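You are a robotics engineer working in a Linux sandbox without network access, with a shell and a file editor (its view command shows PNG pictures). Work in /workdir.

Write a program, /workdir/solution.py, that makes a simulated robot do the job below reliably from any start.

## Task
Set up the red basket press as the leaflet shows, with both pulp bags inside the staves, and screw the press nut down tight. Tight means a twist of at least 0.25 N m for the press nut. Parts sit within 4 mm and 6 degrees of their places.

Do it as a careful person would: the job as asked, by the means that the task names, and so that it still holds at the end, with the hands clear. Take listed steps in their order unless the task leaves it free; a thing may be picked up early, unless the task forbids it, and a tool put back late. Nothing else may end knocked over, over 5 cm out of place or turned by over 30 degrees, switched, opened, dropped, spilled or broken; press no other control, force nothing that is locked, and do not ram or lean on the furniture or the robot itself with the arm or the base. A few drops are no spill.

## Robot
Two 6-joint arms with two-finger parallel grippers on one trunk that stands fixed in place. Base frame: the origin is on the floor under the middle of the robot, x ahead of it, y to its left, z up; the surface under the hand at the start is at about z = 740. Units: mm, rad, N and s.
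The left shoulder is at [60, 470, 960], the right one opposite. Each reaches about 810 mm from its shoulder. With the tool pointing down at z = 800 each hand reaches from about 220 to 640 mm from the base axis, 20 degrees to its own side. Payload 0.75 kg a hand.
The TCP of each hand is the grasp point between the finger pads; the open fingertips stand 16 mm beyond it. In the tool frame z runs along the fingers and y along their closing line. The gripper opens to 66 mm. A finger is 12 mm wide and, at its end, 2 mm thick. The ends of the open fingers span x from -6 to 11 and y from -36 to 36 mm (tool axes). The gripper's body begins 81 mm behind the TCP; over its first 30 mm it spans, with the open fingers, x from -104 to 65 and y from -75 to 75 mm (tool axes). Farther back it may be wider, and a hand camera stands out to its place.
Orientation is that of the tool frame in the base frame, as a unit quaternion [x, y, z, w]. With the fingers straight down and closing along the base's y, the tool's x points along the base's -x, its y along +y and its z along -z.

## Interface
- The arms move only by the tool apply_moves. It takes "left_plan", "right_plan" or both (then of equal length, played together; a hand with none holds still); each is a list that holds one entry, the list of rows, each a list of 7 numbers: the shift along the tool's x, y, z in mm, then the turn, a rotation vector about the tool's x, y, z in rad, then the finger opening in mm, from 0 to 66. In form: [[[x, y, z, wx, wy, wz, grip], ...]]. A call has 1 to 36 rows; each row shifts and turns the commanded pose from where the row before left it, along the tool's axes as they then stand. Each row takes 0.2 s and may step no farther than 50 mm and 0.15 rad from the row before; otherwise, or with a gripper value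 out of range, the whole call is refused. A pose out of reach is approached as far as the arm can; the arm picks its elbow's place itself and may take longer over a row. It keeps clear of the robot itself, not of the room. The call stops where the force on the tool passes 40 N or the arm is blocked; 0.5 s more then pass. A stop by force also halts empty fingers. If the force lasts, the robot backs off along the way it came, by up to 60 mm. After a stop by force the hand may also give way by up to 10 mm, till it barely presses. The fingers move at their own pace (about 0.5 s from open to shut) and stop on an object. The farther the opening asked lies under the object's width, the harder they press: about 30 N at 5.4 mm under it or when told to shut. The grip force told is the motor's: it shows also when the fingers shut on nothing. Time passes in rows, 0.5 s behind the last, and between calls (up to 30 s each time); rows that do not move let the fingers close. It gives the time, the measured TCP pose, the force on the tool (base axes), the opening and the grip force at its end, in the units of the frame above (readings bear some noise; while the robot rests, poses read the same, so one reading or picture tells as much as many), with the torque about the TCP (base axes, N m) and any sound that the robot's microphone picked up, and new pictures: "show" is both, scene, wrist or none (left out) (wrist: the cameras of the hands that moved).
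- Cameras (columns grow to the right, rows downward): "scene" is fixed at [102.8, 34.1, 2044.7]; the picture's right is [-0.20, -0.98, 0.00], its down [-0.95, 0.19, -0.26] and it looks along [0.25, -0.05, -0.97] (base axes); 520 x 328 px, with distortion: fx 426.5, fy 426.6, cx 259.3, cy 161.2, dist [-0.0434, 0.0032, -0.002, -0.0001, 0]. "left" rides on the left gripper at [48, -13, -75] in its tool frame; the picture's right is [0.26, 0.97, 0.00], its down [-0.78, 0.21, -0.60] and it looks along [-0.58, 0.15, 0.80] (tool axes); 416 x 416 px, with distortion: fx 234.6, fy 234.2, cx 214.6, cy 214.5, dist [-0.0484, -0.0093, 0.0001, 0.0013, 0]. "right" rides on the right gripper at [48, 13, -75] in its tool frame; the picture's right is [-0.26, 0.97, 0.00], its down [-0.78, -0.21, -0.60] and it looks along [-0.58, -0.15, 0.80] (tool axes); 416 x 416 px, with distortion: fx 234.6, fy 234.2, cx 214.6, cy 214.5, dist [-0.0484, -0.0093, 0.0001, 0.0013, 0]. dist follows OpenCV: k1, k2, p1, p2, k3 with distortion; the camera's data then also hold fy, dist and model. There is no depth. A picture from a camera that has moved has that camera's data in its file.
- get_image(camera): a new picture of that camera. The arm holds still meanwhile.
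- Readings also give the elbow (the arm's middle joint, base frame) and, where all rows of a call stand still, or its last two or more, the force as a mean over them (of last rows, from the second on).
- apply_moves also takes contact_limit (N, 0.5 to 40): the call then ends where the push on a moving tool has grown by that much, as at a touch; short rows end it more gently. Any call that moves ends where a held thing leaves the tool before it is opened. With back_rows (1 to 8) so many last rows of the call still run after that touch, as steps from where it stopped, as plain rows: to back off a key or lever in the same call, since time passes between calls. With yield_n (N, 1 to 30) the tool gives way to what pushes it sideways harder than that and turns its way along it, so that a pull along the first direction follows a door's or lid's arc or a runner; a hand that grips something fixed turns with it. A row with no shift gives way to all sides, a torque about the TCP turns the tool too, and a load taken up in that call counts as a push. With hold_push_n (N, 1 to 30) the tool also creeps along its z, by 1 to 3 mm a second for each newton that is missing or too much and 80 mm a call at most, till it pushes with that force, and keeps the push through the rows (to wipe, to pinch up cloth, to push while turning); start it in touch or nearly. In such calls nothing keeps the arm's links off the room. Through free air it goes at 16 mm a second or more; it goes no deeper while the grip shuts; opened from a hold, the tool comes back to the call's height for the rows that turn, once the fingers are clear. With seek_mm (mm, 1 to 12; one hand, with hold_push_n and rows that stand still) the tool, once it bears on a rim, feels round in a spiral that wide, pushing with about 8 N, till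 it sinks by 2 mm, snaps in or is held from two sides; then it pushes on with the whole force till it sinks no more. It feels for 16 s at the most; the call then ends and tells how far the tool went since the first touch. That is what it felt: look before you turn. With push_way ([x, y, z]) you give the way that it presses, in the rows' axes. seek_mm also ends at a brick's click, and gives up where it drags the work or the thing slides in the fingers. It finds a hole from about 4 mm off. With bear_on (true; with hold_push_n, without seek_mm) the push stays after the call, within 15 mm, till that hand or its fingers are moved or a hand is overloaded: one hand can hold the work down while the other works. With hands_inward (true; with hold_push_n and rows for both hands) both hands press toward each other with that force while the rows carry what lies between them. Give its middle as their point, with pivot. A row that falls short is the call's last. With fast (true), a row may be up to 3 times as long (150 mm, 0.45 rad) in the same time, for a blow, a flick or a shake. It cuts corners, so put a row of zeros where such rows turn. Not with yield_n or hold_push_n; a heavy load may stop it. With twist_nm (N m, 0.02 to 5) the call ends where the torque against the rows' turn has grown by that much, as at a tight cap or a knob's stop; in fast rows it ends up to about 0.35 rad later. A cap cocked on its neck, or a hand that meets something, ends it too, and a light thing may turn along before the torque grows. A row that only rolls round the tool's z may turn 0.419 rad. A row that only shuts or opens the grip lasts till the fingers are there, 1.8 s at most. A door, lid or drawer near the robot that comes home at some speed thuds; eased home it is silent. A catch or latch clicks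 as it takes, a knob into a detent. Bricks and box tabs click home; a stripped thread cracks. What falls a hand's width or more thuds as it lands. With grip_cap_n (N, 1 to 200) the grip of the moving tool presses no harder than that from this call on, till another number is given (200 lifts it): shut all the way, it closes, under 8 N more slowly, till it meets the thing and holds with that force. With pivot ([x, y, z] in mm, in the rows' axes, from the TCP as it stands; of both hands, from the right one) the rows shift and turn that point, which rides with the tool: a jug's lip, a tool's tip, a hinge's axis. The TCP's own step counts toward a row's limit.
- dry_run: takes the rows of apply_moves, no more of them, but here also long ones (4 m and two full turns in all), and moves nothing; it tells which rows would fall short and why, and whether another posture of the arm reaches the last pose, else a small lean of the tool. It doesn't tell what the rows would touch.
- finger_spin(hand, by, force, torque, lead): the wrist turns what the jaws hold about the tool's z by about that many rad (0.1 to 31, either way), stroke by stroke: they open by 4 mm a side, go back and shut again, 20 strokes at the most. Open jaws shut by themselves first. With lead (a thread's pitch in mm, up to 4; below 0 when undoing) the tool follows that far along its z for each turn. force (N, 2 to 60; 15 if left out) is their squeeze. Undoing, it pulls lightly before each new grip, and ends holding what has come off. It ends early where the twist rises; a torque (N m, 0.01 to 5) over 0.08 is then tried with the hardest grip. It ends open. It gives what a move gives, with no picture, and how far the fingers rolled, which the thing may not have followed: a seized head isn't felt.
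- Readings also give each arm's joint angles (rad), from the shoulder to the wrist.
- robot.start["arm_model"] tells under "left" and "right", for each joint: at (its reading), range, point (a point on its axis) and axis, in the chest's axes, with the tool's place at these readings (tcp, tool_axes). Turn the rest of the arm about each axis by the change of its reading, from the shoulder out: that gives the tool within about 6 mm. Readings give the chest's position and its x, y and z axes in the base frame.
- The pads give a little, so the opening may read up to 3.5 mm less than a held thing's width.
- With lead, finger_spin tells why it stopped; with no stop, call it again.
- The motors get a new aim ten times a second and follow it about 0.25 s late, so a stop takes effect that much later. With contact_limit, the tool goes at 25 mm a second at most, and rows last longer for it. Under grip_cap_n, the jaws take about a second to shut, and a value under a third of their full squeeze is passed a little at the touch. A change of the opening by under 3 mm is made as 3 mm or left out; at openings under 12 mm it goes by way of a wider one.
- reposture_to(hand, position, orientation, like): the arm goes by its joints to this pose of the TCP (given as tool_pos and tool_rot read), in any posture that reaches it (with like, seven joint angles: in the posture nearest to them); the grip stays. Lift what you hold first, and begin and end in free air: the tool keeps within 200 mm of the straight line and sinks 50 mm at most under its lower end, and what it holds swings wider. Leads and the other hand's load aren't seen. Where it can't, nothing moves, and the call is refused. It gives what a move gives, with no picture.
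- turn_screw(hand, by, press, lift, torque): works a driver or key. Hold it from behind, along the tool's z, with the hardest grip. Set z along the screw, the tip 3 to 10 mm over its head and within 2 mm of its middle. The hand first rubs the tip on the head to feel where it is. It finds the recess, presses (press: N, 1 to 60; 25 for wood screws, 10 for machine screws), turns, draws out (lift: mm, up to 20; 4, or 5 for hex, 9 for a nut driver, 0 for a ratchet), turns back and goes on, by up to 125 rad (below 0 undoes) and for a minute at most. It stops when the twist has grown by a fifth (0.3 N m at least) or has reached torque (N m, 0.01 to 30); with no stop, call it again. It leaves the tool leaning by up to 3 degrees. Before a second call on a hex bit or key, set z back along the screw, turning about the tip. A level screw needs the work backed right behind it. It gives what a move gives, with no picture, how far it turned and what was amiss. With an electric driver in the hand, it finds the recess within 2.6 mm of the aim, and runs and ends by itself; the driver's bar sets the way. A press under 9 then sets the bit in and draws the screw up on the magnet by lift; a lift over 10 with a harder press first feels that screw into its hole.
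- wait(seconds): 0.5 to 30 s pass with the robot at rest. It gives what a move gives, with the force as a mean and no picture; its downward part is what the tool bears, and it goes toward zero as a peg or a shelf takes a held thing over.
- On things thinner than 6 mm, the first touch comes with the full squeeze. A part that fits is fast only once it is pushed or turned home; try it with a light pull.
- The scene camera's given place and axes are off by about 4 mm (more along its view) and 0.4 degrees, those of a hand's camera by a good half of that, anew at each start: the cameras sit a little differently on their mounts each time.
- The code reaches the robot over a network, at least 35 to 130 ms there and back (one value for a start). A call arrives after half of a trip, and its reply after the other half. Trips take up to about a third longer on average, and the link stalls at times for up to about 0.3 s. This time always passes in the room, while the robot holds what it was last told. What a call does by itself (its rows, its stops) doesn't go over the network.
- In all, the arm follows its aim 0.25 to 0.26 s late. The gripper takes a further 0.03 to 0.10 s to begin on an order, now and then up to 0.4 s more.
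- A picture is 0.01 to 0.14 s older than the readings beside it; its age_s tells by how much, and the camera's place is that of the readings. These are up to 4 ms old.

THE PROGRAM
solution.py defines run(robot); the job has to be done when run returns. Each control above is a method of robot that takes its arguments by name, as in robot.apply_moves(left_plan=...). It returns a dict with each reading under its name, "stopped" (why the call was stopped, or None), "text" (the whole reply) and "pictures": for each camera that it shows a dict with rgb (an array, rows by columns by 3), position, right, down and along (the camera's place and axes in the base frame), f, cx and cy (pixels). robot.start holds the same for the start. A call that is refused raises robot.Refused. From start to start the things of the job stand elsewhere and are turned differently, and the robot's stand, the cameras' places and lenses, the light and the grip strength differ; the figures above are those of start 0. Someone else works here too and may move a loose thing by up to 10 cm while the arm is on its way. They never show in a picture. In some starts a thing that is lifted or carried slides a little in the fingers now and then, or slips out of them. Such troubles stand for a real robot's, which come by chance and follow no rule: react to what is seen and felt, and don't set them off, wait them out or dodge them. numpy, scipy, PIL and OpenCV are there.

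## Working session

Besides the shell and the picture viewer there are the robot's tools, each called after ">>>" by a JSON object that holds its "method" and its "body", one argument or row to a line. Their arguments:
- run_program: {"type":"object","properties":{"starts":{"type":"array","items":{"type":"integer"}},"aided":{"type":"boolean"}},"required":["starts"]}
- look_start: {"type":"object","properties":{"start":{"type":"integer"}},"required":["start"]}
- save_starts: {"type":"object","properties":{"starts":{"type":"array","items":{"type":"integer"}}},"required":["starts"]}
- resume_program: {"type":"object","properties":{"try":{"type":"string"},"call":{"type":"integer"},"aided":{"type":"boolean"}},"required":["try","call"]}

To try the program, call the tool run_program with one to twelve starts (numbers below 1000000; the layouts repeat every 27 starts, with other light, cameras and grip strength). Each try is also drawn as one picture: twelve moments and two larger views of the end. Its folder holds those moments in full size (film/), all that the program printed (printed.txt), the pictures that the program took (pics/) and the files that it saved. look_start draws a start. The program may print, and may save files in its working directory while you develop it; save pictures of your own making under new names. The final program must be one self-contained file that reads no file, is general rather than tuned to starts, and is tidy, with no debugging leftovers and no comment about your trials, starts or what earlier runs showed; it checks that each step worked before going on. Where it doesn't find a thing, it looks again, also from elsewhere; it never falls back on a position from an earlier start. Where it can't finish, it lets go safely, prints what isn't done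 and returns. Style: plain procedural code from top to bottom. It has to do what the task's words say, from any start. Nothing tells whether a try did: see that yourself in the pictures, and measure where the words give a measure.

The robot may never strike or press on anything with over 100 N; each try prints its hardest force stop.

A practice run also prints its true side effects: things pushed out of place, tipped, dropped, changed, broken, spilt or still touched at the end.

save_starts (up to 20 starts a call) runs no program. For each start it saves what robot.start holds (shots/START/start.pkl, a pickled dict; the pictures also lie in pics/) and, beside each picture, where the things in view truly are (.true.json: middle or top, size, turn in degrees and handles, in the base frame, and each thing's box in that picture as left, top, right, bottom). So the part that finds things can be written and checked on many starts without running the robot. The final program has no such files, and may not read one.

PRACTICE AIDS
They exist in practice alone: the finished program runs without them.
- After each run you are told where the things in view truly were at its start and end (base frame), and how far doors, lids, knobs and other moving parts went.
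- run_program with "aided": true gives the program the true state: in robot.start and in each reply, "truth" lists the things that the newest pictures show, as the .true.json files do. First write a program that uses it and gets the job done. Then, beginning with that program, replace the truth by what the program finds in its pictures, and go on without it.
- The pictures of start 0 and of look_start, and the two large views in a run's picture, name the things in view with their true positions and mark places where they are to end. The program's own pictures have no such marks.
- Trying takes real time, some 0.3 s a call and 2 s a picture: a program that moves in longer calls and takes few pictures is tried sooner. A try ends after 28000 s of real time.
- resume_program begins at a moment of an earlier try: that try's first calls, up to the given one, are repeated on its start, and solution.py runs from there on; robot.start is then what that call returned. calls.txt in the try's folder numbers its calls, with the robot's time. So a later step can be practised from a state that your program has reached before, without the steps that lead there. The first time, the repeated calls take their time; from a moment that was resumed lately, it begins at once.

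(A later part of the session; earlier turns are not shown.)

```bash
cd /workdir; cat dev/src/3_vision.py
```

```text
# ---------------------------------------------------------------- what is believed, and how firmly

# A thing (or camera) has a pose in its parent's frame and six places in the covariance. An arm has twelve:
# the fixed offsets of its joint readings, and a slack that changes as it moves.
THINGS, ARMS, NOW = {}, {}, {}
JOINT_OFFSETS = np.array([1.2, 0.7, 0.7, 3.5, 2, 3.5]) * DEG
JOINT_SLACK = np.array([1, 1, 1.5, 3, 3, 3]) * 1e-3
SWELL = 0.2


def frame(name):
    """The pose of a hand, camera or thing, and how its twist depends on the filter's errors."""
    J = np.zeros((6, len(NOW['cov'])))
    if name == 'table':
        return np.eye(4), J
    if name in ARMS:
        arm = ARMS[name]
        q = arm['q'] + arm['offset'] + arm['slack']
        J[:, arm['at']] = np.tile(jacobian(name, q), 2)
        return forward(name, q), J
    thing = THINGS[name]
    T, J = frame(thing['parent'])
    J = adjoint(inverse(thing['T'])) @ J
    J[:, thing['at']] += np.eye(6)
    return T @ thing['T'], J


def where(name):
    if name == 'table':
        return np.eye(4)
    if name in ARMS:
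        return forward(name, ARMS[name]['q'] + ARMS[name]['offset'] + ARMS[name]['slack'])
    return where(THINGS[name]['parent']) @ THINGS[name]['T']


def new_places(sd):
    n = len(NOW['cov'])
    NOW['cov'] = np.pad(NOW['cov'], (0, len(sd)))
    NOW['cov'][n:, n:] = np.diag(np.square(sd))
    return slice(n, n + len(sd))


def spread(sd, about=np.eye(4)):
    """The covariance of a thing's twist, from deviations along the axes of a frame on it."""
    A = adjoint(about) * sd
    return A @ A.T


def put(name, parent, T, cov):
    """Believes afresh that the thing has this pose in its parent's frame."""
    if name not in THINGS:
        THINGS[name] = dict(kind=name.split()[0], at=new_places(np.zeros(6)))
    at = THINGS[name]['at']
    THINGS[name].update(parent=parent, T=T, lost=False)
    NOW['cov'][at, :] = NOW['cov'][:, at] = 0
    NOW['cov'][at, at] = cov


def forget(name):
    THINGS[name]['lost'] = True


def loosen(name, cov):
    at = THINGS[name]['at']
    NOW['cov'][at, at] += cov


def relabel(name, turn):
    """Takes another frame for a part, in which it looks the same."""
    at, A = THINGS[name]['at'], adjoint(inverse(turn))
    THINGS[name]['T'] = THINGS[name]['T'] @ turn
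    NOW['cov'][at, :] = A @ NOW['cov'][at, :]
    NOW['cov'][:, at] = NOW['cov'][:, at] @ A.T


def relative(name, to):
    """The pose of a thing in another frame, and how it depends on the filter's errors."""
    (T, J), (To, Jo) = frame(name), frame(to)
    T = inverse(To) @ T
    return T, J - adjoint(inverse(T)) @ Jo


def correct(H, information, pull, noise):
    """The Kalman step for evidence on the twist H x, given as information and gradient."""
    PH = NOW['cov'] @ H.T
    gain = inverse(np.eye(6) + information @ (H @ PH + noise))
    x = PH @ gain @ pull
    cov = NOW['cov'] - PH @ gain @ information @ PH.T
    NOW['cov'] = (cov + cov.T) / 2
    for arm in ARMS.values():
        arm['offset'] = arm['offset'] + x[arm['at']][:6]
        arm['slack'] = arm['slack'] + x[arm['at']][6:]
    for thing in THINGS.values():
        thing['T'] = thing['T'] @ from_twist(x[thing['at']])


def note_readings(reply):
    """Takes in the readings of a reply; the slack is forgotten as far as the arm has moved."""
    NOW['reply'] = reply
    for hand, arm in ARMS.items():
        q = solve_joints(hand, pose(Rotation.from_quat(reply[hand + '_tool_rot']).as_matrix(), reply[hand + '_tool_pos']))
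        kept = np.exp(-np.abs(q - arm['q']).max() / 0.6)
        at = slice(arm['at'].start + 6, arm['at'].stop)
        NOW['cov'][at, :] *= kept
        NOW['cov'][:, at] *= kept
        NOW['cov'][at, at] += np.diag(JOINT_SLACK ** 2 * (1 - kept ** 2))
        arm.update(q=q, slack=arm['slack'] * kept, gap=reply[hand + '_finger_gap'])


def camera_pose(picture):
    u, _, v = np.linalg.svd(np.array([picture['right'], picture['down'], picture['along']]).T)
    return pose(u @ v, picture['position'])


def begin_beliefs(start):
    THINGS.clear()
    NOW.update(cov=np.zeros((0, 0)), lens={})
    for hand in HANDS:
        ARMS[hand] = dict(at=new_places(np.r_[JOINT_OFFSETS, JOINT_SLACK]), q=np.zeros(6), offset=np.zeros(6), slack=np.zeros(6))
    note_readings(start)
    for name, picture in start['pictures'].items():
        parent = name if name in HANDS else 'table'
        sd = [2.5, 2.5, 4.5, 0.005, 0.005, 0.005] if name in HANDS else [4, 4, 9, 0.008, 0.008, 0.008]
        put('camera ' + name, parent, inverse(where(parent)) @ camera_pose(picture), spread(sd))
        NOW['lens'][name] = dict(picture, rgb=None, size=picture['rgb'].shape[1::-1])


def parts(but=()):
    return [name for name, thing in THINGS.items() if thing['kind'] in KINDS and not thing['lost'] and name not in but]


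def kind_of(name):
    return KINDS[name.split()[0]]


def children(name):
    return [child for child in parts() if THINGS[child]['parent'] == name]


def middle_of(name):
    return apply(where(name), kind_of(name)['middle'])


# ---------------------------------------------------------------- pictures and what they should show

def view_of(name, picture):
    """A picture with the camera's pose and the arms as they stand now."""
    rgb = picture['rgb'].astype(np.float32)
    return dict(picture, name=name, rgb=rgb, size=rgb.shape[1::-1], camera=where('camera ' + name), arms=arm_quads(),
                linear=cv2.GaussianBlur(((rgb + 8) / 263) ** 2.2, (0, 0), 0.5))


def pixels(lens, X):
    """Where points in the camera's frame show in its picture."""
    k1, k2, p1, p2, k3 = lens['dist']
    x, y = X[..., 0] / np.maximum(X[..., 2], 1), X[..., 1] / np.maximum(X[..., 2], 1)
    r2 = np.minimum(x * x + y * y, 2.2)
    g = 1 + r2 * (k1 + r2 * (k2 + r2 * k3))
    return np.stack([lens['f'] * (x * g + 2 * p1 * x * y + p2 * (r2 + 2 * x * x)) + lens['cx'],
                     lens['fy'] * (y * g + p1 * (r2 + 2 * y * y) + 2 * p2 * x * y) + lens['cy']], -1)


def in_picture(lens, uv, border=3):
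    return (uv > border).all(-1) & (uv < np.array(lens['size']) - 1 - border).all(-1)


def arm_quads(hands=HANDS):
    quads = []
    for hand in hands:
        arm = ARMS[hand]
        frames = link_poses(hand, arm['q'] + arm['offset'])
        quads += [apply(where(hand), hand_quads(arm['gap'])), apply(frames[0], box(-50, 50, -55, 55, -130, 30)),
                  apply(frames[1], box(-25, 60, -45, 45, -20, 325)), apply(frames[2], box(-30, 30, -45, 45, -25, 310))]
    return np.concatenate(quads)


def backdrop(view, but=()):
    """Faces and colours of the arms and of all known parts."""
    shapes = [(apply(where(name), kind_of(name)['mesh']['quads']), kind_of(name)['mesh']['colour']) for name in parts(but)]
    return [np.concatenate(a) for a in zip((view['arms'], np.tile(BLACK, (len(view['arms']), 1))), *shapes)]


def cast(eye, rays, quads, colours):
    """The distance and the colour that each ray meets."""
    V = quads - eye
    N = normals(quads)
    offset = (N * V[:, 0]).sum(1)
    axis = unit(rays.mean(0))
    centre = V.mean(1)
    width = np.arcsin(np.minimum(norm(V - centre[:, None], axis=2).max(1) / norm(centre, axis=1), 1))
    near = np.arccos(np.clip(unit(centre) @ axis, -1, 1)) < np.arccos(min((rays @ axis).min(), 1)) + width * (1 + (width > 1.5))
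    facing = np.flatnonzero((offset < 0) & near)
    distance = np.where(rays[:, 2] < -1e-3, (TABLE - eye[2]) / np.minimum(rays[:, 2], -1e-3), 5e3)
    face = np.full(len(rays), -1)
    walls, r = np.cross(np.roll(V[facing], -1, 1), V[facing]).astype(np.float32), rays.astype(np.float32)
    i, j = np.nonzero((r @ walls[:, 0].T >= 0) & (r @ walls[:, 2].T >= 0))
    hit = ((r[i] * walls[j, 1]).sum(1) >= 0) & ((r[i] * walls[j, 3]).sum(1) >= 0)
    i, j = i[hit], facing[j[hit]]
    far = offset[j] / np.minimum((rays[i] * N[j]).sum(1), -1e-9)
    order = np.argsort(-far)
    order = order[far[order] < distance[i[order]]]
    distance[i[order]], face[i[order]] = far[order], j[order]
    return distance, np.where(face[:, None] < 0, WOOD, colours[face])


def edge_samples(lens, shape, T, others, most=500, border=3):
    """Points on the edges of a mesh that the camera should see, with the step of colour across each."""
    eye = lens['camera'][:3, 3]
    local_eye = apply(inverse(T), eye)
    a, b = shape['ends'][:, 0], shape['ends'][:, 1]
    front = ((local_eye - a)[:, None] * shape['sides']).sum(2) > 0
    sight = (a + b) / 2 - local_eye
    length = norm(np.cross(b - a, unit(sight)), axis=1) / norm(sight, axis=1) * lens['f']
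    length *= np.where(shape['sharp'], front.any(1), front[:, 0] != front[:, 1])
    count = np.diff(np.r_[0, np.floor(np.cumsum(length) / max(2.5, length.sum() / most) + 0.5)]).astype(int)
    e = np.repeat(np.arange(len(a)), count)
    t = (np.arange(len(e)) - np.repeat(np.cumsum(count) - count, count) + 0.5) / count[e]
    points = a[e] + (b - a)[e] * t[:, None]
    seen = inverse(lens['camera']) @ T
    uv = pixels(lens, apply(seen, points))
    ok = in_picture(lens, uv, border) & (apply(seen, points)[:, 2] > 10)
    if ok.sum() < 6:
        return None
    e, points, uv = e[ok], points[ok], uv[ok]
    along = unit(b - a)[e]
    across = unit(pixels(lens, apply(seen, points + 0.2 * along)) - uv)[:, ::-1] * [-1, 1]
    side = unit(np.cross(points - local_eye, along))
    side *= np.sign(((pixels(lens, apply(seen, points + 0.2 * side)) - uv) * across).sum(1))[:, None]
    rays = np.concatenate([unit(points - local_eye) + side * k / lens['f'] for k in (-0.15, 0.15, -1.3, 1.3)]) @ T[:3, :3].T
    met, colour = cast(eye, unit(rays), np.r_[others[0], apply(T, shape['quads'])], np.r_[others[1], shape['colour']])
    met, colour = met.reshape(4, -1), np.log(colour.reshape(4, -1, 3) + 20)
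    step = colour[3] - colour[2]
    ok = ((met[:2].min(0) > norm(points - local_eye, axis=1) * 0.996 - 2.5) & (norm(step, axis=1) > 0.12)
          & (norm(colour[1] - colour[0] - step, axis=1) < 0.4))
    if ok.sum() < 6:
        return None
    points, uv = points[ok], uv[ok]
    moves = np.r_[np.eye(3)[:, None] + 0 * points, np.cross(np.eye(3)[:, None], points)]
    motion = np.moveaxis(pixels(lens, apply(seen, points + 1e-4 * moves)) - uv, 0, 2) / 1e-4
    swell = (pixels(lens, apply(seen, points + 0.1 * unit(shape['sides'][e[ok]].sum(1)))) - uv) / 0.1
    return dict(points=points, uv=uv, across=across[ok], step=unit(step[ok]), trust=shape['trust'][e[ok]], motion=motion,
                swell=swell, share=ok.sum() / count.sum())


def edge_peaks(view, samples, reach):
    """Offsets and strengths of the strongest edges across each sample."""
    offsets = np.arange(-reach - 0.5, reach + 0.51, 0.5)
    across = samples['across']
    profile = 0
    for k in (-1, 0, 1):
        at = ((samples['uv'] + k * across[:, ::-1] * [1, -1])[:, None] + offsets[:, None] * across[:, None]).astype(np.float32)
        profile = profile + cv2.remap(view['linear'], at[..., 0], at[..., 1], cv2.INTER_CUBIC, borderMode=cv2.BORDER_REPLICATE) / 3
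    mean = profile.mean(1, keepdims=True) + 0.02
    slope = (profile[:, 2:] - profile[:, :-2]) / mean / 2.2
    strength = np.maximum((slope * samples['step'][:, None]).sum(2), 0.3 * norm(slope, axis=2))
    gain = (mean / (cv2.blur(profile, (9, 1))[:, 2:-2] + 0.02)).mean(2)
    a, b, c = strength[:, :-2], strength[:, 1:-1], strength[:, 2:]
    height = np.where((b >= a) & (b > c), b, 0) * gain
    best = np.arange(len(b))[:, None], np.argsort(-height, 1)[:, :4]
    return offsets[2:-2][best[1]] + 0.25 * (a - c)[best] / np.minimum((a - 2 * b + c)[best], -1e-9) * (height[best] > 0), height[best]


def gradients(view, blur):
    """The relative change of each colour along the columns and rows, with a blank border of 80 px."""
    if blur not in view:
        soft = cv2.GaussianBlur(view['rgb'], (0, 0), blur)
        g = np.stack(np.gradient(soft, axis=(1, 0)), 2) / (cv2.GaussianBlur(soft, (0, 0), 2) + 20)[:, :, None]
        view[blur] = np.pad(g.reshape(g.shape[:2] + (6,)) * np.float32(blur / 0.12), ((80, 80), (80, 80), (0, 0)))
    return view[blur]


def edge_filters(samples, keep):
    return (samples['across'][keep][:, :, None] * samples['step'][keep][:, None]).reshape(-1, 6).astype(np.float32)


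def coarse_twist(view, samples, cov):
    """The likeliest twist within the prior, by drawing ever closer round the best draws."""
    keep = slice(None, None, len(samples['uv']) // 150 + 1)
    motion, filters, trust = samples['motion'][keep], edge_filters(samples, keep), samples['trust'][keep]
    values, vectors = np.linalg.eigh(cov)
    root = vectors * np.sqrt(np.maximum(values, 0))
    motion = (motion @ root).astype(np.float32)
    reach = np.sqrt((motion ** 2).sum((1, 2)).mean())
    draws = RANDOM.normal(size=(int(np.clip(150 * reach, 300, 4000)), 6)) * 1.3
    width = min(reach / 3, 4.0)
    while True:
        G = gradients(view, 2.0 if width > 2 else 1.2)
        at = np.rint(samples['uv'][keep][..., None] + motion @ draws.T.astype(np.float32) + 80).astype(int)
        response = G[np.clip(at[:, 1], 0, G.shape[0] - 1), np.clip(at[:, 0], 0, G.shape[1] - 1)] @ filters[:, :, None]
        score = trust @ np.tanh(np.maximum(response[..., 0], 0)) / trust.sum() - 0.004 * (draws ** 2).sum(1)
        best = draws[np.argsort(-score)[:12]]
        if width < 0.7:
            return root @ best[0]
        flat = motion.reshape(-1, 6)
        steps = np.linalg.cholesky(inverse(flat.T @ flat / len(motion) / (0.6 * width) ** 2 + 2 * np.eye(6)))
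        draws = np.r_[best, np.repeat(best, 40, 0) + RANDOM.normal(size=(480, 6)) @ steps.T]
        width *= 0.65


def fit_edges(view, shape, T, cov, others):
    """Fits a mesh to the picture near the pose T. Gives the twist, the evidence and the match (0 to 1).
    A seventh unknown lets the mesh swell, so that its apparent thickness says little about its distance."""
    samples = edge_samples(view, shape, T, others)
    if samples is None:
        return None
    x = np.zeros(7)
    if np.einsum('nij,jk,nik->n', samples['motion'], cov, samples['motion']).mean() > 1.5 ** 2:
        x[:6] = coarse_twist(view, samples, cov)
    cov = block_diag(cov, SWELL ** 2)
    for reach, widths in ((5, (2, 1.5, 1.2, 1)), (3, (1, 0.8, 0.7, 0.7))):
        samples = edge_samples(view, shape, T @ from_twist(x[:6]), others, 900)
        if samples is None:
            return None
        offsets, heights = edge_peaks(view, samples, reach)
        J = np.einsum('ni,nij->nj', samples['across'], np.dstack([samples['motion'], samples['swell']]))
        offsets = offsets + (J[:, :6] @ x[:6])[:, None]
        merit = heights ** 2 / (heights ** 2 + 0.12 ** 2) * np.sqrt(heights / (heights.max(1, keepdims=True) + 1e-9))
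        for width in widths:
            like = merit * np.exp(-0.5 * ((offsets - (J @ x)[:, None]) / width) ** 2)
            total = like.sum(1)
            found = total / (total + 0.15)
            weight = found * samples['trust'] / width ** 2 / 3
            information, pull = J.T @ (J * weight[:, None]), J.T @ (weight * (like * offsets).sum(1) / (total + 1e-12))
            scaled = np.linalg.solve(np.eye(7) + information @ cov, pull)
            x = cov @ scaled
    shared = information[:6, 6] / (information[6, 6] + SWELL ** -2)
    trace_edges(samples, found, (like * offsets).sum(1) / (total + 1e-12) - J @ x, x)  #D
    return dict(twist=x[:6], information=information[:6, :6] - np.outer(shared, information[6, :6]), pull=pull[:6] - shared * pull[6],
                match=np.average(found, weights=samples['trust']), surprise=x @ scaled, count=len(found),
                share=samples['share'], uv=samples['uv'])


def shape_of(name):
    """The mesh to look for, and the parts in it: the rack is seen together with its staves."""
    if name != 'rack':
        return kind_of(name)['mesh'], [name]
    staves = [THINGS[s]['T'] for s in children(name)] if name in THINGS else RACK_SLOTS
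    return merged([(KINDS['rack']['mesh'], np.eye(4))] + [(KINDS['stave']['mesh'], T) for T in staves]), [name] + children(name)


def measure(view, name, doubt=0.0):
    """Fits a known part in a picture, allowing it this much further covariance, and changes no belief."""
    camera = 'camera ' + view['name']
    H = relative(name, camera)[1]
    shape, members = shape_of(name)
    noise = spread([0.1, 0.1, 0.1, 0.001, 0.001, 0.001])
    view.update(camera=where(camera), arms=arm_quads())
    fit = fit_edges(view, shape, where(name), H @ NOW['cov'] @ H.T + noise + doubt, backdrop(view, members))
    if fit is not None:
        fit.update(name=name, H=H, doubt=doubt, noise=noise + np.diag((0.04 * fit['twist']) ** 2))
    trace_fit(view, name, fit)  #D
    return fit


def convincing(fit, match=0.55):
    return fit is not None and fit['count'] >= 20 and fit['match'] > match + 0.1 * (fit['count'] < 40) and fit['surprise'] < 30


def accept(fit):
    loosen(fit['name'], fit['doubt'])
    correct(fit['H'], fit['information'], fit['pull'], fit['noise'])


def observe(view, name, doubt=0.0, match=0.55):
    """Updates the beliefs from the part's edges, if they are where they should be."""
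    fit = measure(view, name, doubt)
    if convincing(fit, match):
        accept(fit)
    return convincing(fit, match)
```

```bash
cd /workdir; cat dev/src/5_motion.py
```

```text
# ---------------------------------------------------------------- clearance

ROBOT_STAND = dict(solids=[slab(-500, 185, -700, 700, 0, 845)])
for entry in KINDS.values():
    entry['points'] = surface_points(entry['mesh']['quads'], 10) if entry['radius'] < 80 else None


def distance_to(kind, points):
    """The signed distance from points in a part's own frame to its solids."""
    nearest = np.full(len(points), np.inf)
    for low, high, inner, outer, lean in kind['solids']:
        p = apply(spin('y', -lean), points) if lean else points
        r = np.hypot(p[:, 0], p[:, 1])
        d = np.c_[np.maximum(low - p, p - high), np.maximum(r - outer, inner - r)]
        nearest = np.minimum(nearest, norm(np.maximum(d, 0), axis=1) + np.minimum(d.max(1), 0))
    return nearest


def clearance(points, but=(), reach=70.0):
    """The distance from each point to the table or the nearest part, up to reach."""
    nearest = np.minimum(points[:, 2] - TABLE, reach) if 'table' not in but else np.full(len(points), reach)
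    for name in parts(but):
        kind, T = kind_of(name), where(name)
        offset = points - apply(T, kind['middle'])
        near = np.flatnonzero(np.einsum('ij,ij->i', offset, offset) < (kind['radius'] + reach) ** 2)
        if len(near):
            nearest[near] = np.minimum(nearest[near], distance_to(kind, apply(inverse(T), points[near])))
    return nearest


def held_by(hand):
    return next(iter(children(hand)), None)


def true_joints(hand):
    return ARMS[hand]['q'] + ARMS[hand]['offset'] + ARMS[hand]['slack']


def joints_for(hand, T):
    """The joint readings at which the TCP truly has these poses."""
    return solve_joints(hand, T) - ARMS[hand]['offset'] - ARMS[hand]['slack']


def reachable(hand, T):
    return (joint_room(joints_for(hand, T)) > 0) & (solve_joints(hand, T)[..., 2] > LOWEST[2])


def arm_balls(hand, q):
    """Rough balls over the whole arm for these joint readings: centres and radii."""
    frames = link_poses(hand, q + ARMS[hand]['offset'])
    gap = ARMS[hand]['gap'] / 2
    tool = np.r_[HAND_BALLS, [CAMERA_BALL[hand]], [[6, s * (gap + y), z, r] for s in (1, -1) for y, z, r in
                                                  ((2, 8, 10), (6, -10, 14), (12, -32, 20), (16, -58, 26))]]
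    links = [(frames[1], np.array([[0, 0, z, 55.0] for z in (0, 100, 200)])),
             (frames[2], np.array([[0, 0, z, 48.0] for z in (0, 60, 120, 180, 240, 290)])), (frames[6], tool)]
    return np.concatenate([apply(F, b[:, :3]) for F, b in links], -2), np.concatenate([b[:, 3] for _, b in links])


def hand_room(hand, T, gap, but=()):
    """The clearance of the hand at each of these poses."""
    centres, radii = hand_balls(hand, gap)
    return (clearance(apply(T, centres).reshape(-1, 3), but).reshape(len(T), len(radii)) - radii).min(1)


def arm_room(hand, q, but=()):
    """The clearance of the arm and its load from the parts, the stand and the other arm."""
    load = held_by(hand)
    but = (*but, load)
    T = forward(hand, q + ARMS[hand]['offset'] + ARMS[hand]['slack'])
    centres, radii = arm_balls(hand, q)
    room = np.minimum(hand_room(hand, T, ARMS[hand]['gap'], but),
                      (clearance(centres[:, 3:9].reshape(-1, 3), but, 90).reshape(len(q), -1) - radii[3:9]).min(1))
    if load:
        points = apply(T @ THINGS[load]['T'], kind_of(load)['points'])
        room = np.minimum(room, clearance(points.reshape(-1, 3), but).reshape(len(q), -1).min(1))
        few = points[:, ::len(points[0]) // 16]
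        centres, radii = np.concatenate([centres, few], 1), np.r_[radii, np.full(few.shape[1], 8)]
    room = np.minimum(room, (distance_to(ROBOT_STAND, centres[:, 9:].reshape(-1, 3)).reshape(len(q), -1) - radii[9:]).min(1))
    if OTHER[hand] not in but:
        others, sizes = arm_balls(OTHER[hand], ARMS[OTHER[hand]]['q'])
        room = np.minimum(room, (norm(centres[:, :, None] - others, axis=3) - radii[:, None] - sizes).min((1, 2)) - 8)
    return np.minimum(room, (centres[:, 9:, 2] - radii[9:]).min(1) - NOW['unknown up to'])


# ---------------------------------------------------------------- moving an arm

# Roughly how many mm a turn of each joint moves the hand.
LEVERS = np.array([600, 600, 450, 200, 250, 120])
RUN_UP = np.array([3, 6, 6, 6, 4, 8]) * 1e-3


def play(q):
    """How far each joint stops short of its aim, because of its friction."""
    reach = UPPER_ARM * np.sin(q[1] + CROOK) + FOREARM * np.sin(q[1] + q[2])
    return np.array([3.5, min(1.5 + 0.024 * reach, 13), 9, 2.5, 2.3, 5]) * 1e-3


def send(hand, aims, grip, **options):
    """Sends joint aims as rows and gives the reply."""
    arm = ARMS[hand]
    rows = []
    for aim in aims:
        step = to_twist(inverse(forward(hand, arm['aim'])) @ forward(hand, aim))
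        pieces = int(max(norm(step[:3]) / 48, norm(step[3:]) / 0.145) * 1.02) + 1
        poses = forward(hand, np.linspace(arm['aim'], aim, pieces + 1))
        rows += [[*map(float, to_twist(inverse(a) @ b)), float(np.clip(grip, 0, 66))] for a, b in zip(poses, poses[1:])]
        arm.update(aim=aim, grip=grip)
    for first in range(0, len(rows), 36):
        reply = NOW['robot'].apply_moves(**{hand + '_plan': [rows[first:first + 36]]}, **options)
        note_readings(reply)
        trace_move(hand, rows, options, reply)  #D
        if reply['stopped']:
            arm['aim'] = arm['q']
            break
    return reply


def move(hand, aims, grip=None, **options):
    stopped = send(hand, aims, ARMS[hand]['grip'] if grip is None else grip, **options)['stopped']
    require(options or not stopped, f'the {hand} arm was stopped ({stopped})')


def follow(hand, path, step=36.0, grip=None, **options):
    """Leads the arm through these joint readings, aiming past each by the play; the last step is eased."""
    arm = ARMS[hand]
    start = q = arm['q']
    arm['sense'] = None
    lag, aims = arm['aim'] - q, []
    for goal in path:
        change = goal - q
        lag = np.where(np.abs(change) > 5e-4, np.sign(change) * play(goal), np.clip(lag, -play(goal), play(goal)) - change)
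        poses = forward(hand, np.linspace(q, goal, 6))
        length = sum(max(norm(v[:3]), norm(v[3:]) * 300) for v in map(to_twist, inverse(poses[:-1]) @ poses[1:]))
        aims += list(np.linspace(q, goal, int(length / step) + 2)[1:] + lag)
        q = goal
    if length > 8:
        aims[-1:] = [aims[-1] - change * f * min(1, step / length) for f in (0.5, 0.2, 0)]
    move(hand, aims, grip, **options)
    dragged = (step <= 15) & ((arm['q'] - start) * change > 0) & (np.abs(arm['q'] - start) > 2e-3)
    arm['aim'] = arm['q'] + np.where(dragged, lag, np.clip(arm['aim'] - arm['q'], -play(q), play(q)))


def straight_way(hand, T, step):
    """Joint readings, about this far apart, that take the TCP in a straight line to T."""
    start = where(hand)
    v = to_twist(inverse(start) @ T)
    n = int(max(norm(v[:3]), norm(v[3:]) * 150) / step) + 1
    return joints_for(hand, np.array([start @ from_twist(v * t) for t in np.arange(1, n + 1) / n]))


def glide(hand, T, step=12.0):
    follow(hand, straight_way(hand, T, 15), step)


def miss_of(hand, T, point=PAD):
    return apply(T, point) - apply(where(hand), point)


def settle(hand, T, point=PAD, within=1.5, tries=3):
    """Puts a point of the tool frame where the pose T has it. The hand comes from just above, every joint from the
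    same side each time, so that the miss repeats and can be taken off the aim."""
    arm = ARMS[hand]
    path = joints_for(hand, shift(z=np.linspace(8, 0, 4)) @ T)
    lag = arm['aim'] - arm['q']
    if arm['sense'] is None:
        arm['sense'] = np.where(path[-1] >= path[-2], 1, -1)
        lag = arm['sense'] * play(path[-1])
    back = path[0] - arm['sense'] * (2 * play(path[0]) + np.maximum(RUN_UP - arm['sense'] * (path[-1] - path[0]), 0))
    for attempt in range(tries):
        move(hand, np.r_[[back, back], path, path[-1:]] + lag)
        log('   settle', hand, attempt, miss_of(hand, T, point))  #D
        if norm(miss_of(hand, T, point) * [1, 1, 0.4]) < within and norm(to_twist(inverse(T) @ where(hand))[3:]) < 0.02:
            break
        lag = lag + (1.0 if attempt == 0 else 0.7) * (path[-1] - arm['q'])


def descend(hand, T, step=3.0):
    """Carries the descent on to T, the joints lagging as they do now."""
    path = straight_way(hand, T, step)
    move(hand, np.r_[path, path[-1:]] + ARMS[hand]['aim'] - ARMS[hand]['q'])


def stir(hand, point, radius):
    """Circles a point of the tool frame, using only the joints that have little friction."""
    J = jacobian(hand, true_joints(hand))
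    J = where(hand)[:3, :3] @ (J[:3] + np.cross(J[3:].T, point).T)
    ease = np.array([0.3, 0, 0, 1, 1, 1])
    turns = (J * ease).T @ inverse((J * ease) @ J.T + 60 ** 2 * np.eye(3))
    move(hand, ARMS[hand]['aim'] + level(np.r_[np.tile(circle(radius, 6), (2, 1)), np.zeros((2, 2))], 0) @ turns.T)


def set_grip(hand, opening, **options):
    return send(hand, [ARMS[hand]['aim']] * 2, opening, **options)


def leg_cost(hand, a, b, ends, but):
    """The length of a straight leg in joint space, with a toll where it passes close; infinite if it touches.
    Near the ends of the route, given with their clearances, less room is asked for."""
    q = np.linspace(a, b, int(np.abs(b - a) @ LEVERS / 22) + 2)
    room = arm_room(hand, q, but)
    possible = np.min([clear + np.abs(q - end) @ LEVERS / 9 for end, clear in ends], 0)
    if (room < np.minimum(possible - 3, 10)).any():
        return np.inf
    return len(q) + 3 + np.maximum(np.minimum(possible, 28) - room, 0).sum()


def displaced(hand, q, back, side, up):
    """The postures with the hand moved so far toward its shoulder, sideways and up."""
    away = apply(spin('z', q[:, 0]), np.c_[-back, side, up][:, None])[:, 0]
    return np.clip(solve_joints(hand, shift(*away.T) @ forward(hand, q)), LOWEST, HIGHEST)


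def waypoints(hand, start, goal, count, but):
    """Clear postures over the two ends of a way or, given a count, at random above and beside it."""
    if count:
        between = start + (goal - start) * np.clip(RANDOM.uniform(-0.7, 1.7, (count, 1)), 0, 1)
        q = displaced(hand, between, *RANDOM.uniform([-0.3, -0.6, 0], [1, 0.6, 1], (count, 3)).T * RANDOM.uniform(60, 100 + count, count))
    else:
        q = displaced(hand, np.repeat([start, goal], 5, 0), *np.tile([[0, 0, 0, 50, 90], [0] * 5, [45, 90, 140, 90, 180]], 2))
    return q[arm_room(hand, q, but) > 15]


def plan_route(hand, goal, but=()):
    """Joint readings that lead clear of everything to the goal, by a roadmap whose legs are checked as needed."""
    nodes, checked, best = np.array([ARMS[hand]['q'], goal]), {}, (np.inf, None)
    ends = list(zip(nodes, arm_room(hand, nodes, but)))
    for count in (0, 40, 120, 250) if ends[1][1] > 0 else ():
        nodes = np.r_[nodes, waypoints(hand, *nodes[:2], count, but)]
        costs = np.abs(nodes[:, None] - nodes) @ LEVERS / 22 + 4
        for _ in range(30 + count // 2):
            blocked = np.bincount([i for (i, j), cost in checked.items() if cost == np.inf], minlength=len(nodes))
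            guessed = costs + np.add.outer(blocked, blocked) * (1 + count // 100)
            for leg, cost in checked.items():
                guessed[leg] = cost
            total, before = dijkstra(guessed, indices=0, return_predecessors=True)
            if total[1] >= 0.7 * best[0] - 10:
                break
            route = [1]
            while route[0]:
                route.insert(0, before[route[0]])
            for i, j in zip(route, route[1:]):
                if (i, j) not in checked:
                    checked[i, j] = checked[j, i] = leg_cost(hand, nodes[i], nodes[j], ends, but)
            best = min(best, (sum(checked[leg] for leg in zip(route, route[1:])), list(nodes[route[1:]])), key=lambda b: b[0])
        if best[0] < 120 + 30 * count + np.abs(goal - nodes[0]) @ LEVERS / 22:
            break
    return best[1]


def travel(hand, goal, but=(), grip=None):
    """Takes the arm by a clear route to these joint readings, parking the other arm if that is in the way."""
    route = plan_route(hand, goal, but)
    if route is None and not parked(OTHER[hand]):
        park(OTHER[hand])
        route = plan_route(hand, goal, but)
    log('  travel', hand, route and len(route), goal)  #D
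    require(route, f'the {hand} arm has no clear way')
    follow(hand, route, grip=grip)


def withdraw(hand):
    """Draws a hand that is close to something straight up or, if that is freer, back along its fingers."""
    distances, choices = np.arange(0, 131, 10.0), []
    for way in [shift(z=distances) @ where(hand)] + [where(hand) @ shift(z=-distances)] * (held_by(hand) is None):
        way = way[np.cumprod(reachable(hand, way) | (distances == 0)) > 0]
        room = arm_room(hand, joints_for(hand, way))
        last = np.argmax(room > 15) if room.max() > 15 else len(way) - 1
        choices.append((np.maximum(15 - room[:last + 1], 0).sum() + 100 * (room[last] < 15), last, way[last]))
    _, last, T = min(choices, key=lambda choice: choice[0])
    if last:
        glide(hand, T)


def parking(hand):
    side = 1 if hand == 'left' else -1
    return solve_joints(hand, shift(300, 500 * side, 1090) @ pointing(0.1 * side, 0.2))


def parked(hand):
    return np.abs(ARMS[hand]['q'] - parking(hand)).max() < 0.1


def park(hand):
    route = None if parked(hand) else plan_route(hand, parking(hand))
    if route:
        follow(hand, route)


# ---------------------------------------------------------------- looking

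def look(camera):
    """A new picture; the camera takes its bearings from the parts that stand firm."""
    view = view_of(camera, NOW['robot'].get_image(camera=camera)['pictures'][camera])
    firm = [name for name in ('base', 'rack') if name in parts()] + [name for name in ('hoop', 'plate') if name in children('base')]
    view['bearings'] = [name for name in firm if observe(view, name, match=0.48)]
    return dict(view, camera=where('camera ' + camera))


def in_plain_view(hand, T, points, scenery):
    """The share of these points that the hand's camera would see with the TCP at T."""
    camera, load = T @ THINGS['camera ' + hand]['T'], held_by(hand)
    quads = np.concatenate([scenery, apply(T, hand_quads(ARMS[hand]['gap']))]
                           + ([apply(T @ THINGS[load]['T'], kind_of(load)['mesh']['quads'])] if load else []))
    sight = points - camera[:3, 3]
    clear = cast(camera[:3, 3], unit(sight), quads, quads[:, 0])[0] > norm(sight, axis=1) - 6
    return (clear & in_picture(NOW['lens'][hand], pixels(NOW['lens'][hand], apply(inverse(camera), points)), 15)).mean()


def viewpoints(hand, points, distance, wish, but, doubt):
    """Joints from which the hand's camera sees the points, the best first: near the wished (heading, tilt, roll) or
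    else near by, and across the direction in which their place is most in doubt."""
    target, n = points.mean(0), 2500
    angles = RANDOM.uniform([-1.4, -0.35, -1.2], [1.4, 1.15, 1.2], (n, 3))
    ahead = np.arctan2(*(target - SHOULDER[hand])[1::-1])
    R = pointing(ahead + angles[:, 0], angles[:, 1]) @ spin('z', angles[:, 2])
    far = distance * RANDOM.uniform(0.85, 1.7, n)
    rays = unit(np.c_[RANDOM.uniform(-0.2, 0.2, n), RANDOM.uniform(-0.55, -0.1, n), np.ones(n)]) * far[:, None]
    T = shift(*(target - np.einsum('nij,nj->ni', R[:, :3, :3], apply(THINGS['camera ' + hand]['T'], rays))).T) @ R
    q = joints_for(hand, T)
    cost = 4 * (far / distance - 1) + (np.abs(q - ARMS[hand]['q']) @ [2, 1, 1, 0.5, 0.7, 0.3] if wish is None else 3 * norm(angles - wish, axis=1))
    if doubt is not None:
        sight = unit(target - (T @ THINGS['camera ' + hand]['T'])[:, :3, 3])
        left = inverse(inverse(doubt) + (np.eye(3) - sight[:, :, None] * sight[:, None]) / (far[:, None, None] / 500) ** 2)
        cost += 15 * np.sqrt(left[:, 0, 0] + left[:, 1, 1])
    order = np.flatnonzero(reachable(hand, T))
    order, clear = order[np.argsort(cost[order])], []
    for chunk in np.split(order, range(200, len(order), 200)) if len(order) else ():
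        clear += list(chunk[arm_room(hand, q[chunk]) > 26]) if len(clear) < 60 else []
    scenery, best = backdrop(dict(arms=arm_quads([OTHER[hand]])), (*but, held_by(hand)))[0], []
    for k in clear[:80]:
        if cost[k] < min(best, default=(np.inf,))[0] or len(best) < 3:
            best.append((cost[k] + 15 * (1 - in_plain_view(hand, T[k], points, scenery)), k))
    return [q[k] for _, k in sorted(best)[:3]]


def look_at(hand, points, distance, wish=None, but=(), doubt=None):
    """Brings the hand's camera to bear on the points and takes a picture; None if there is no way to such a place."""
    for q in viewpoints(hand, np.array(points, float), distance, wish, but, doubt):
        route = plan_route(hand, q)
        if route:
            follow(hand, route)
            return look(hand)
    return None
```

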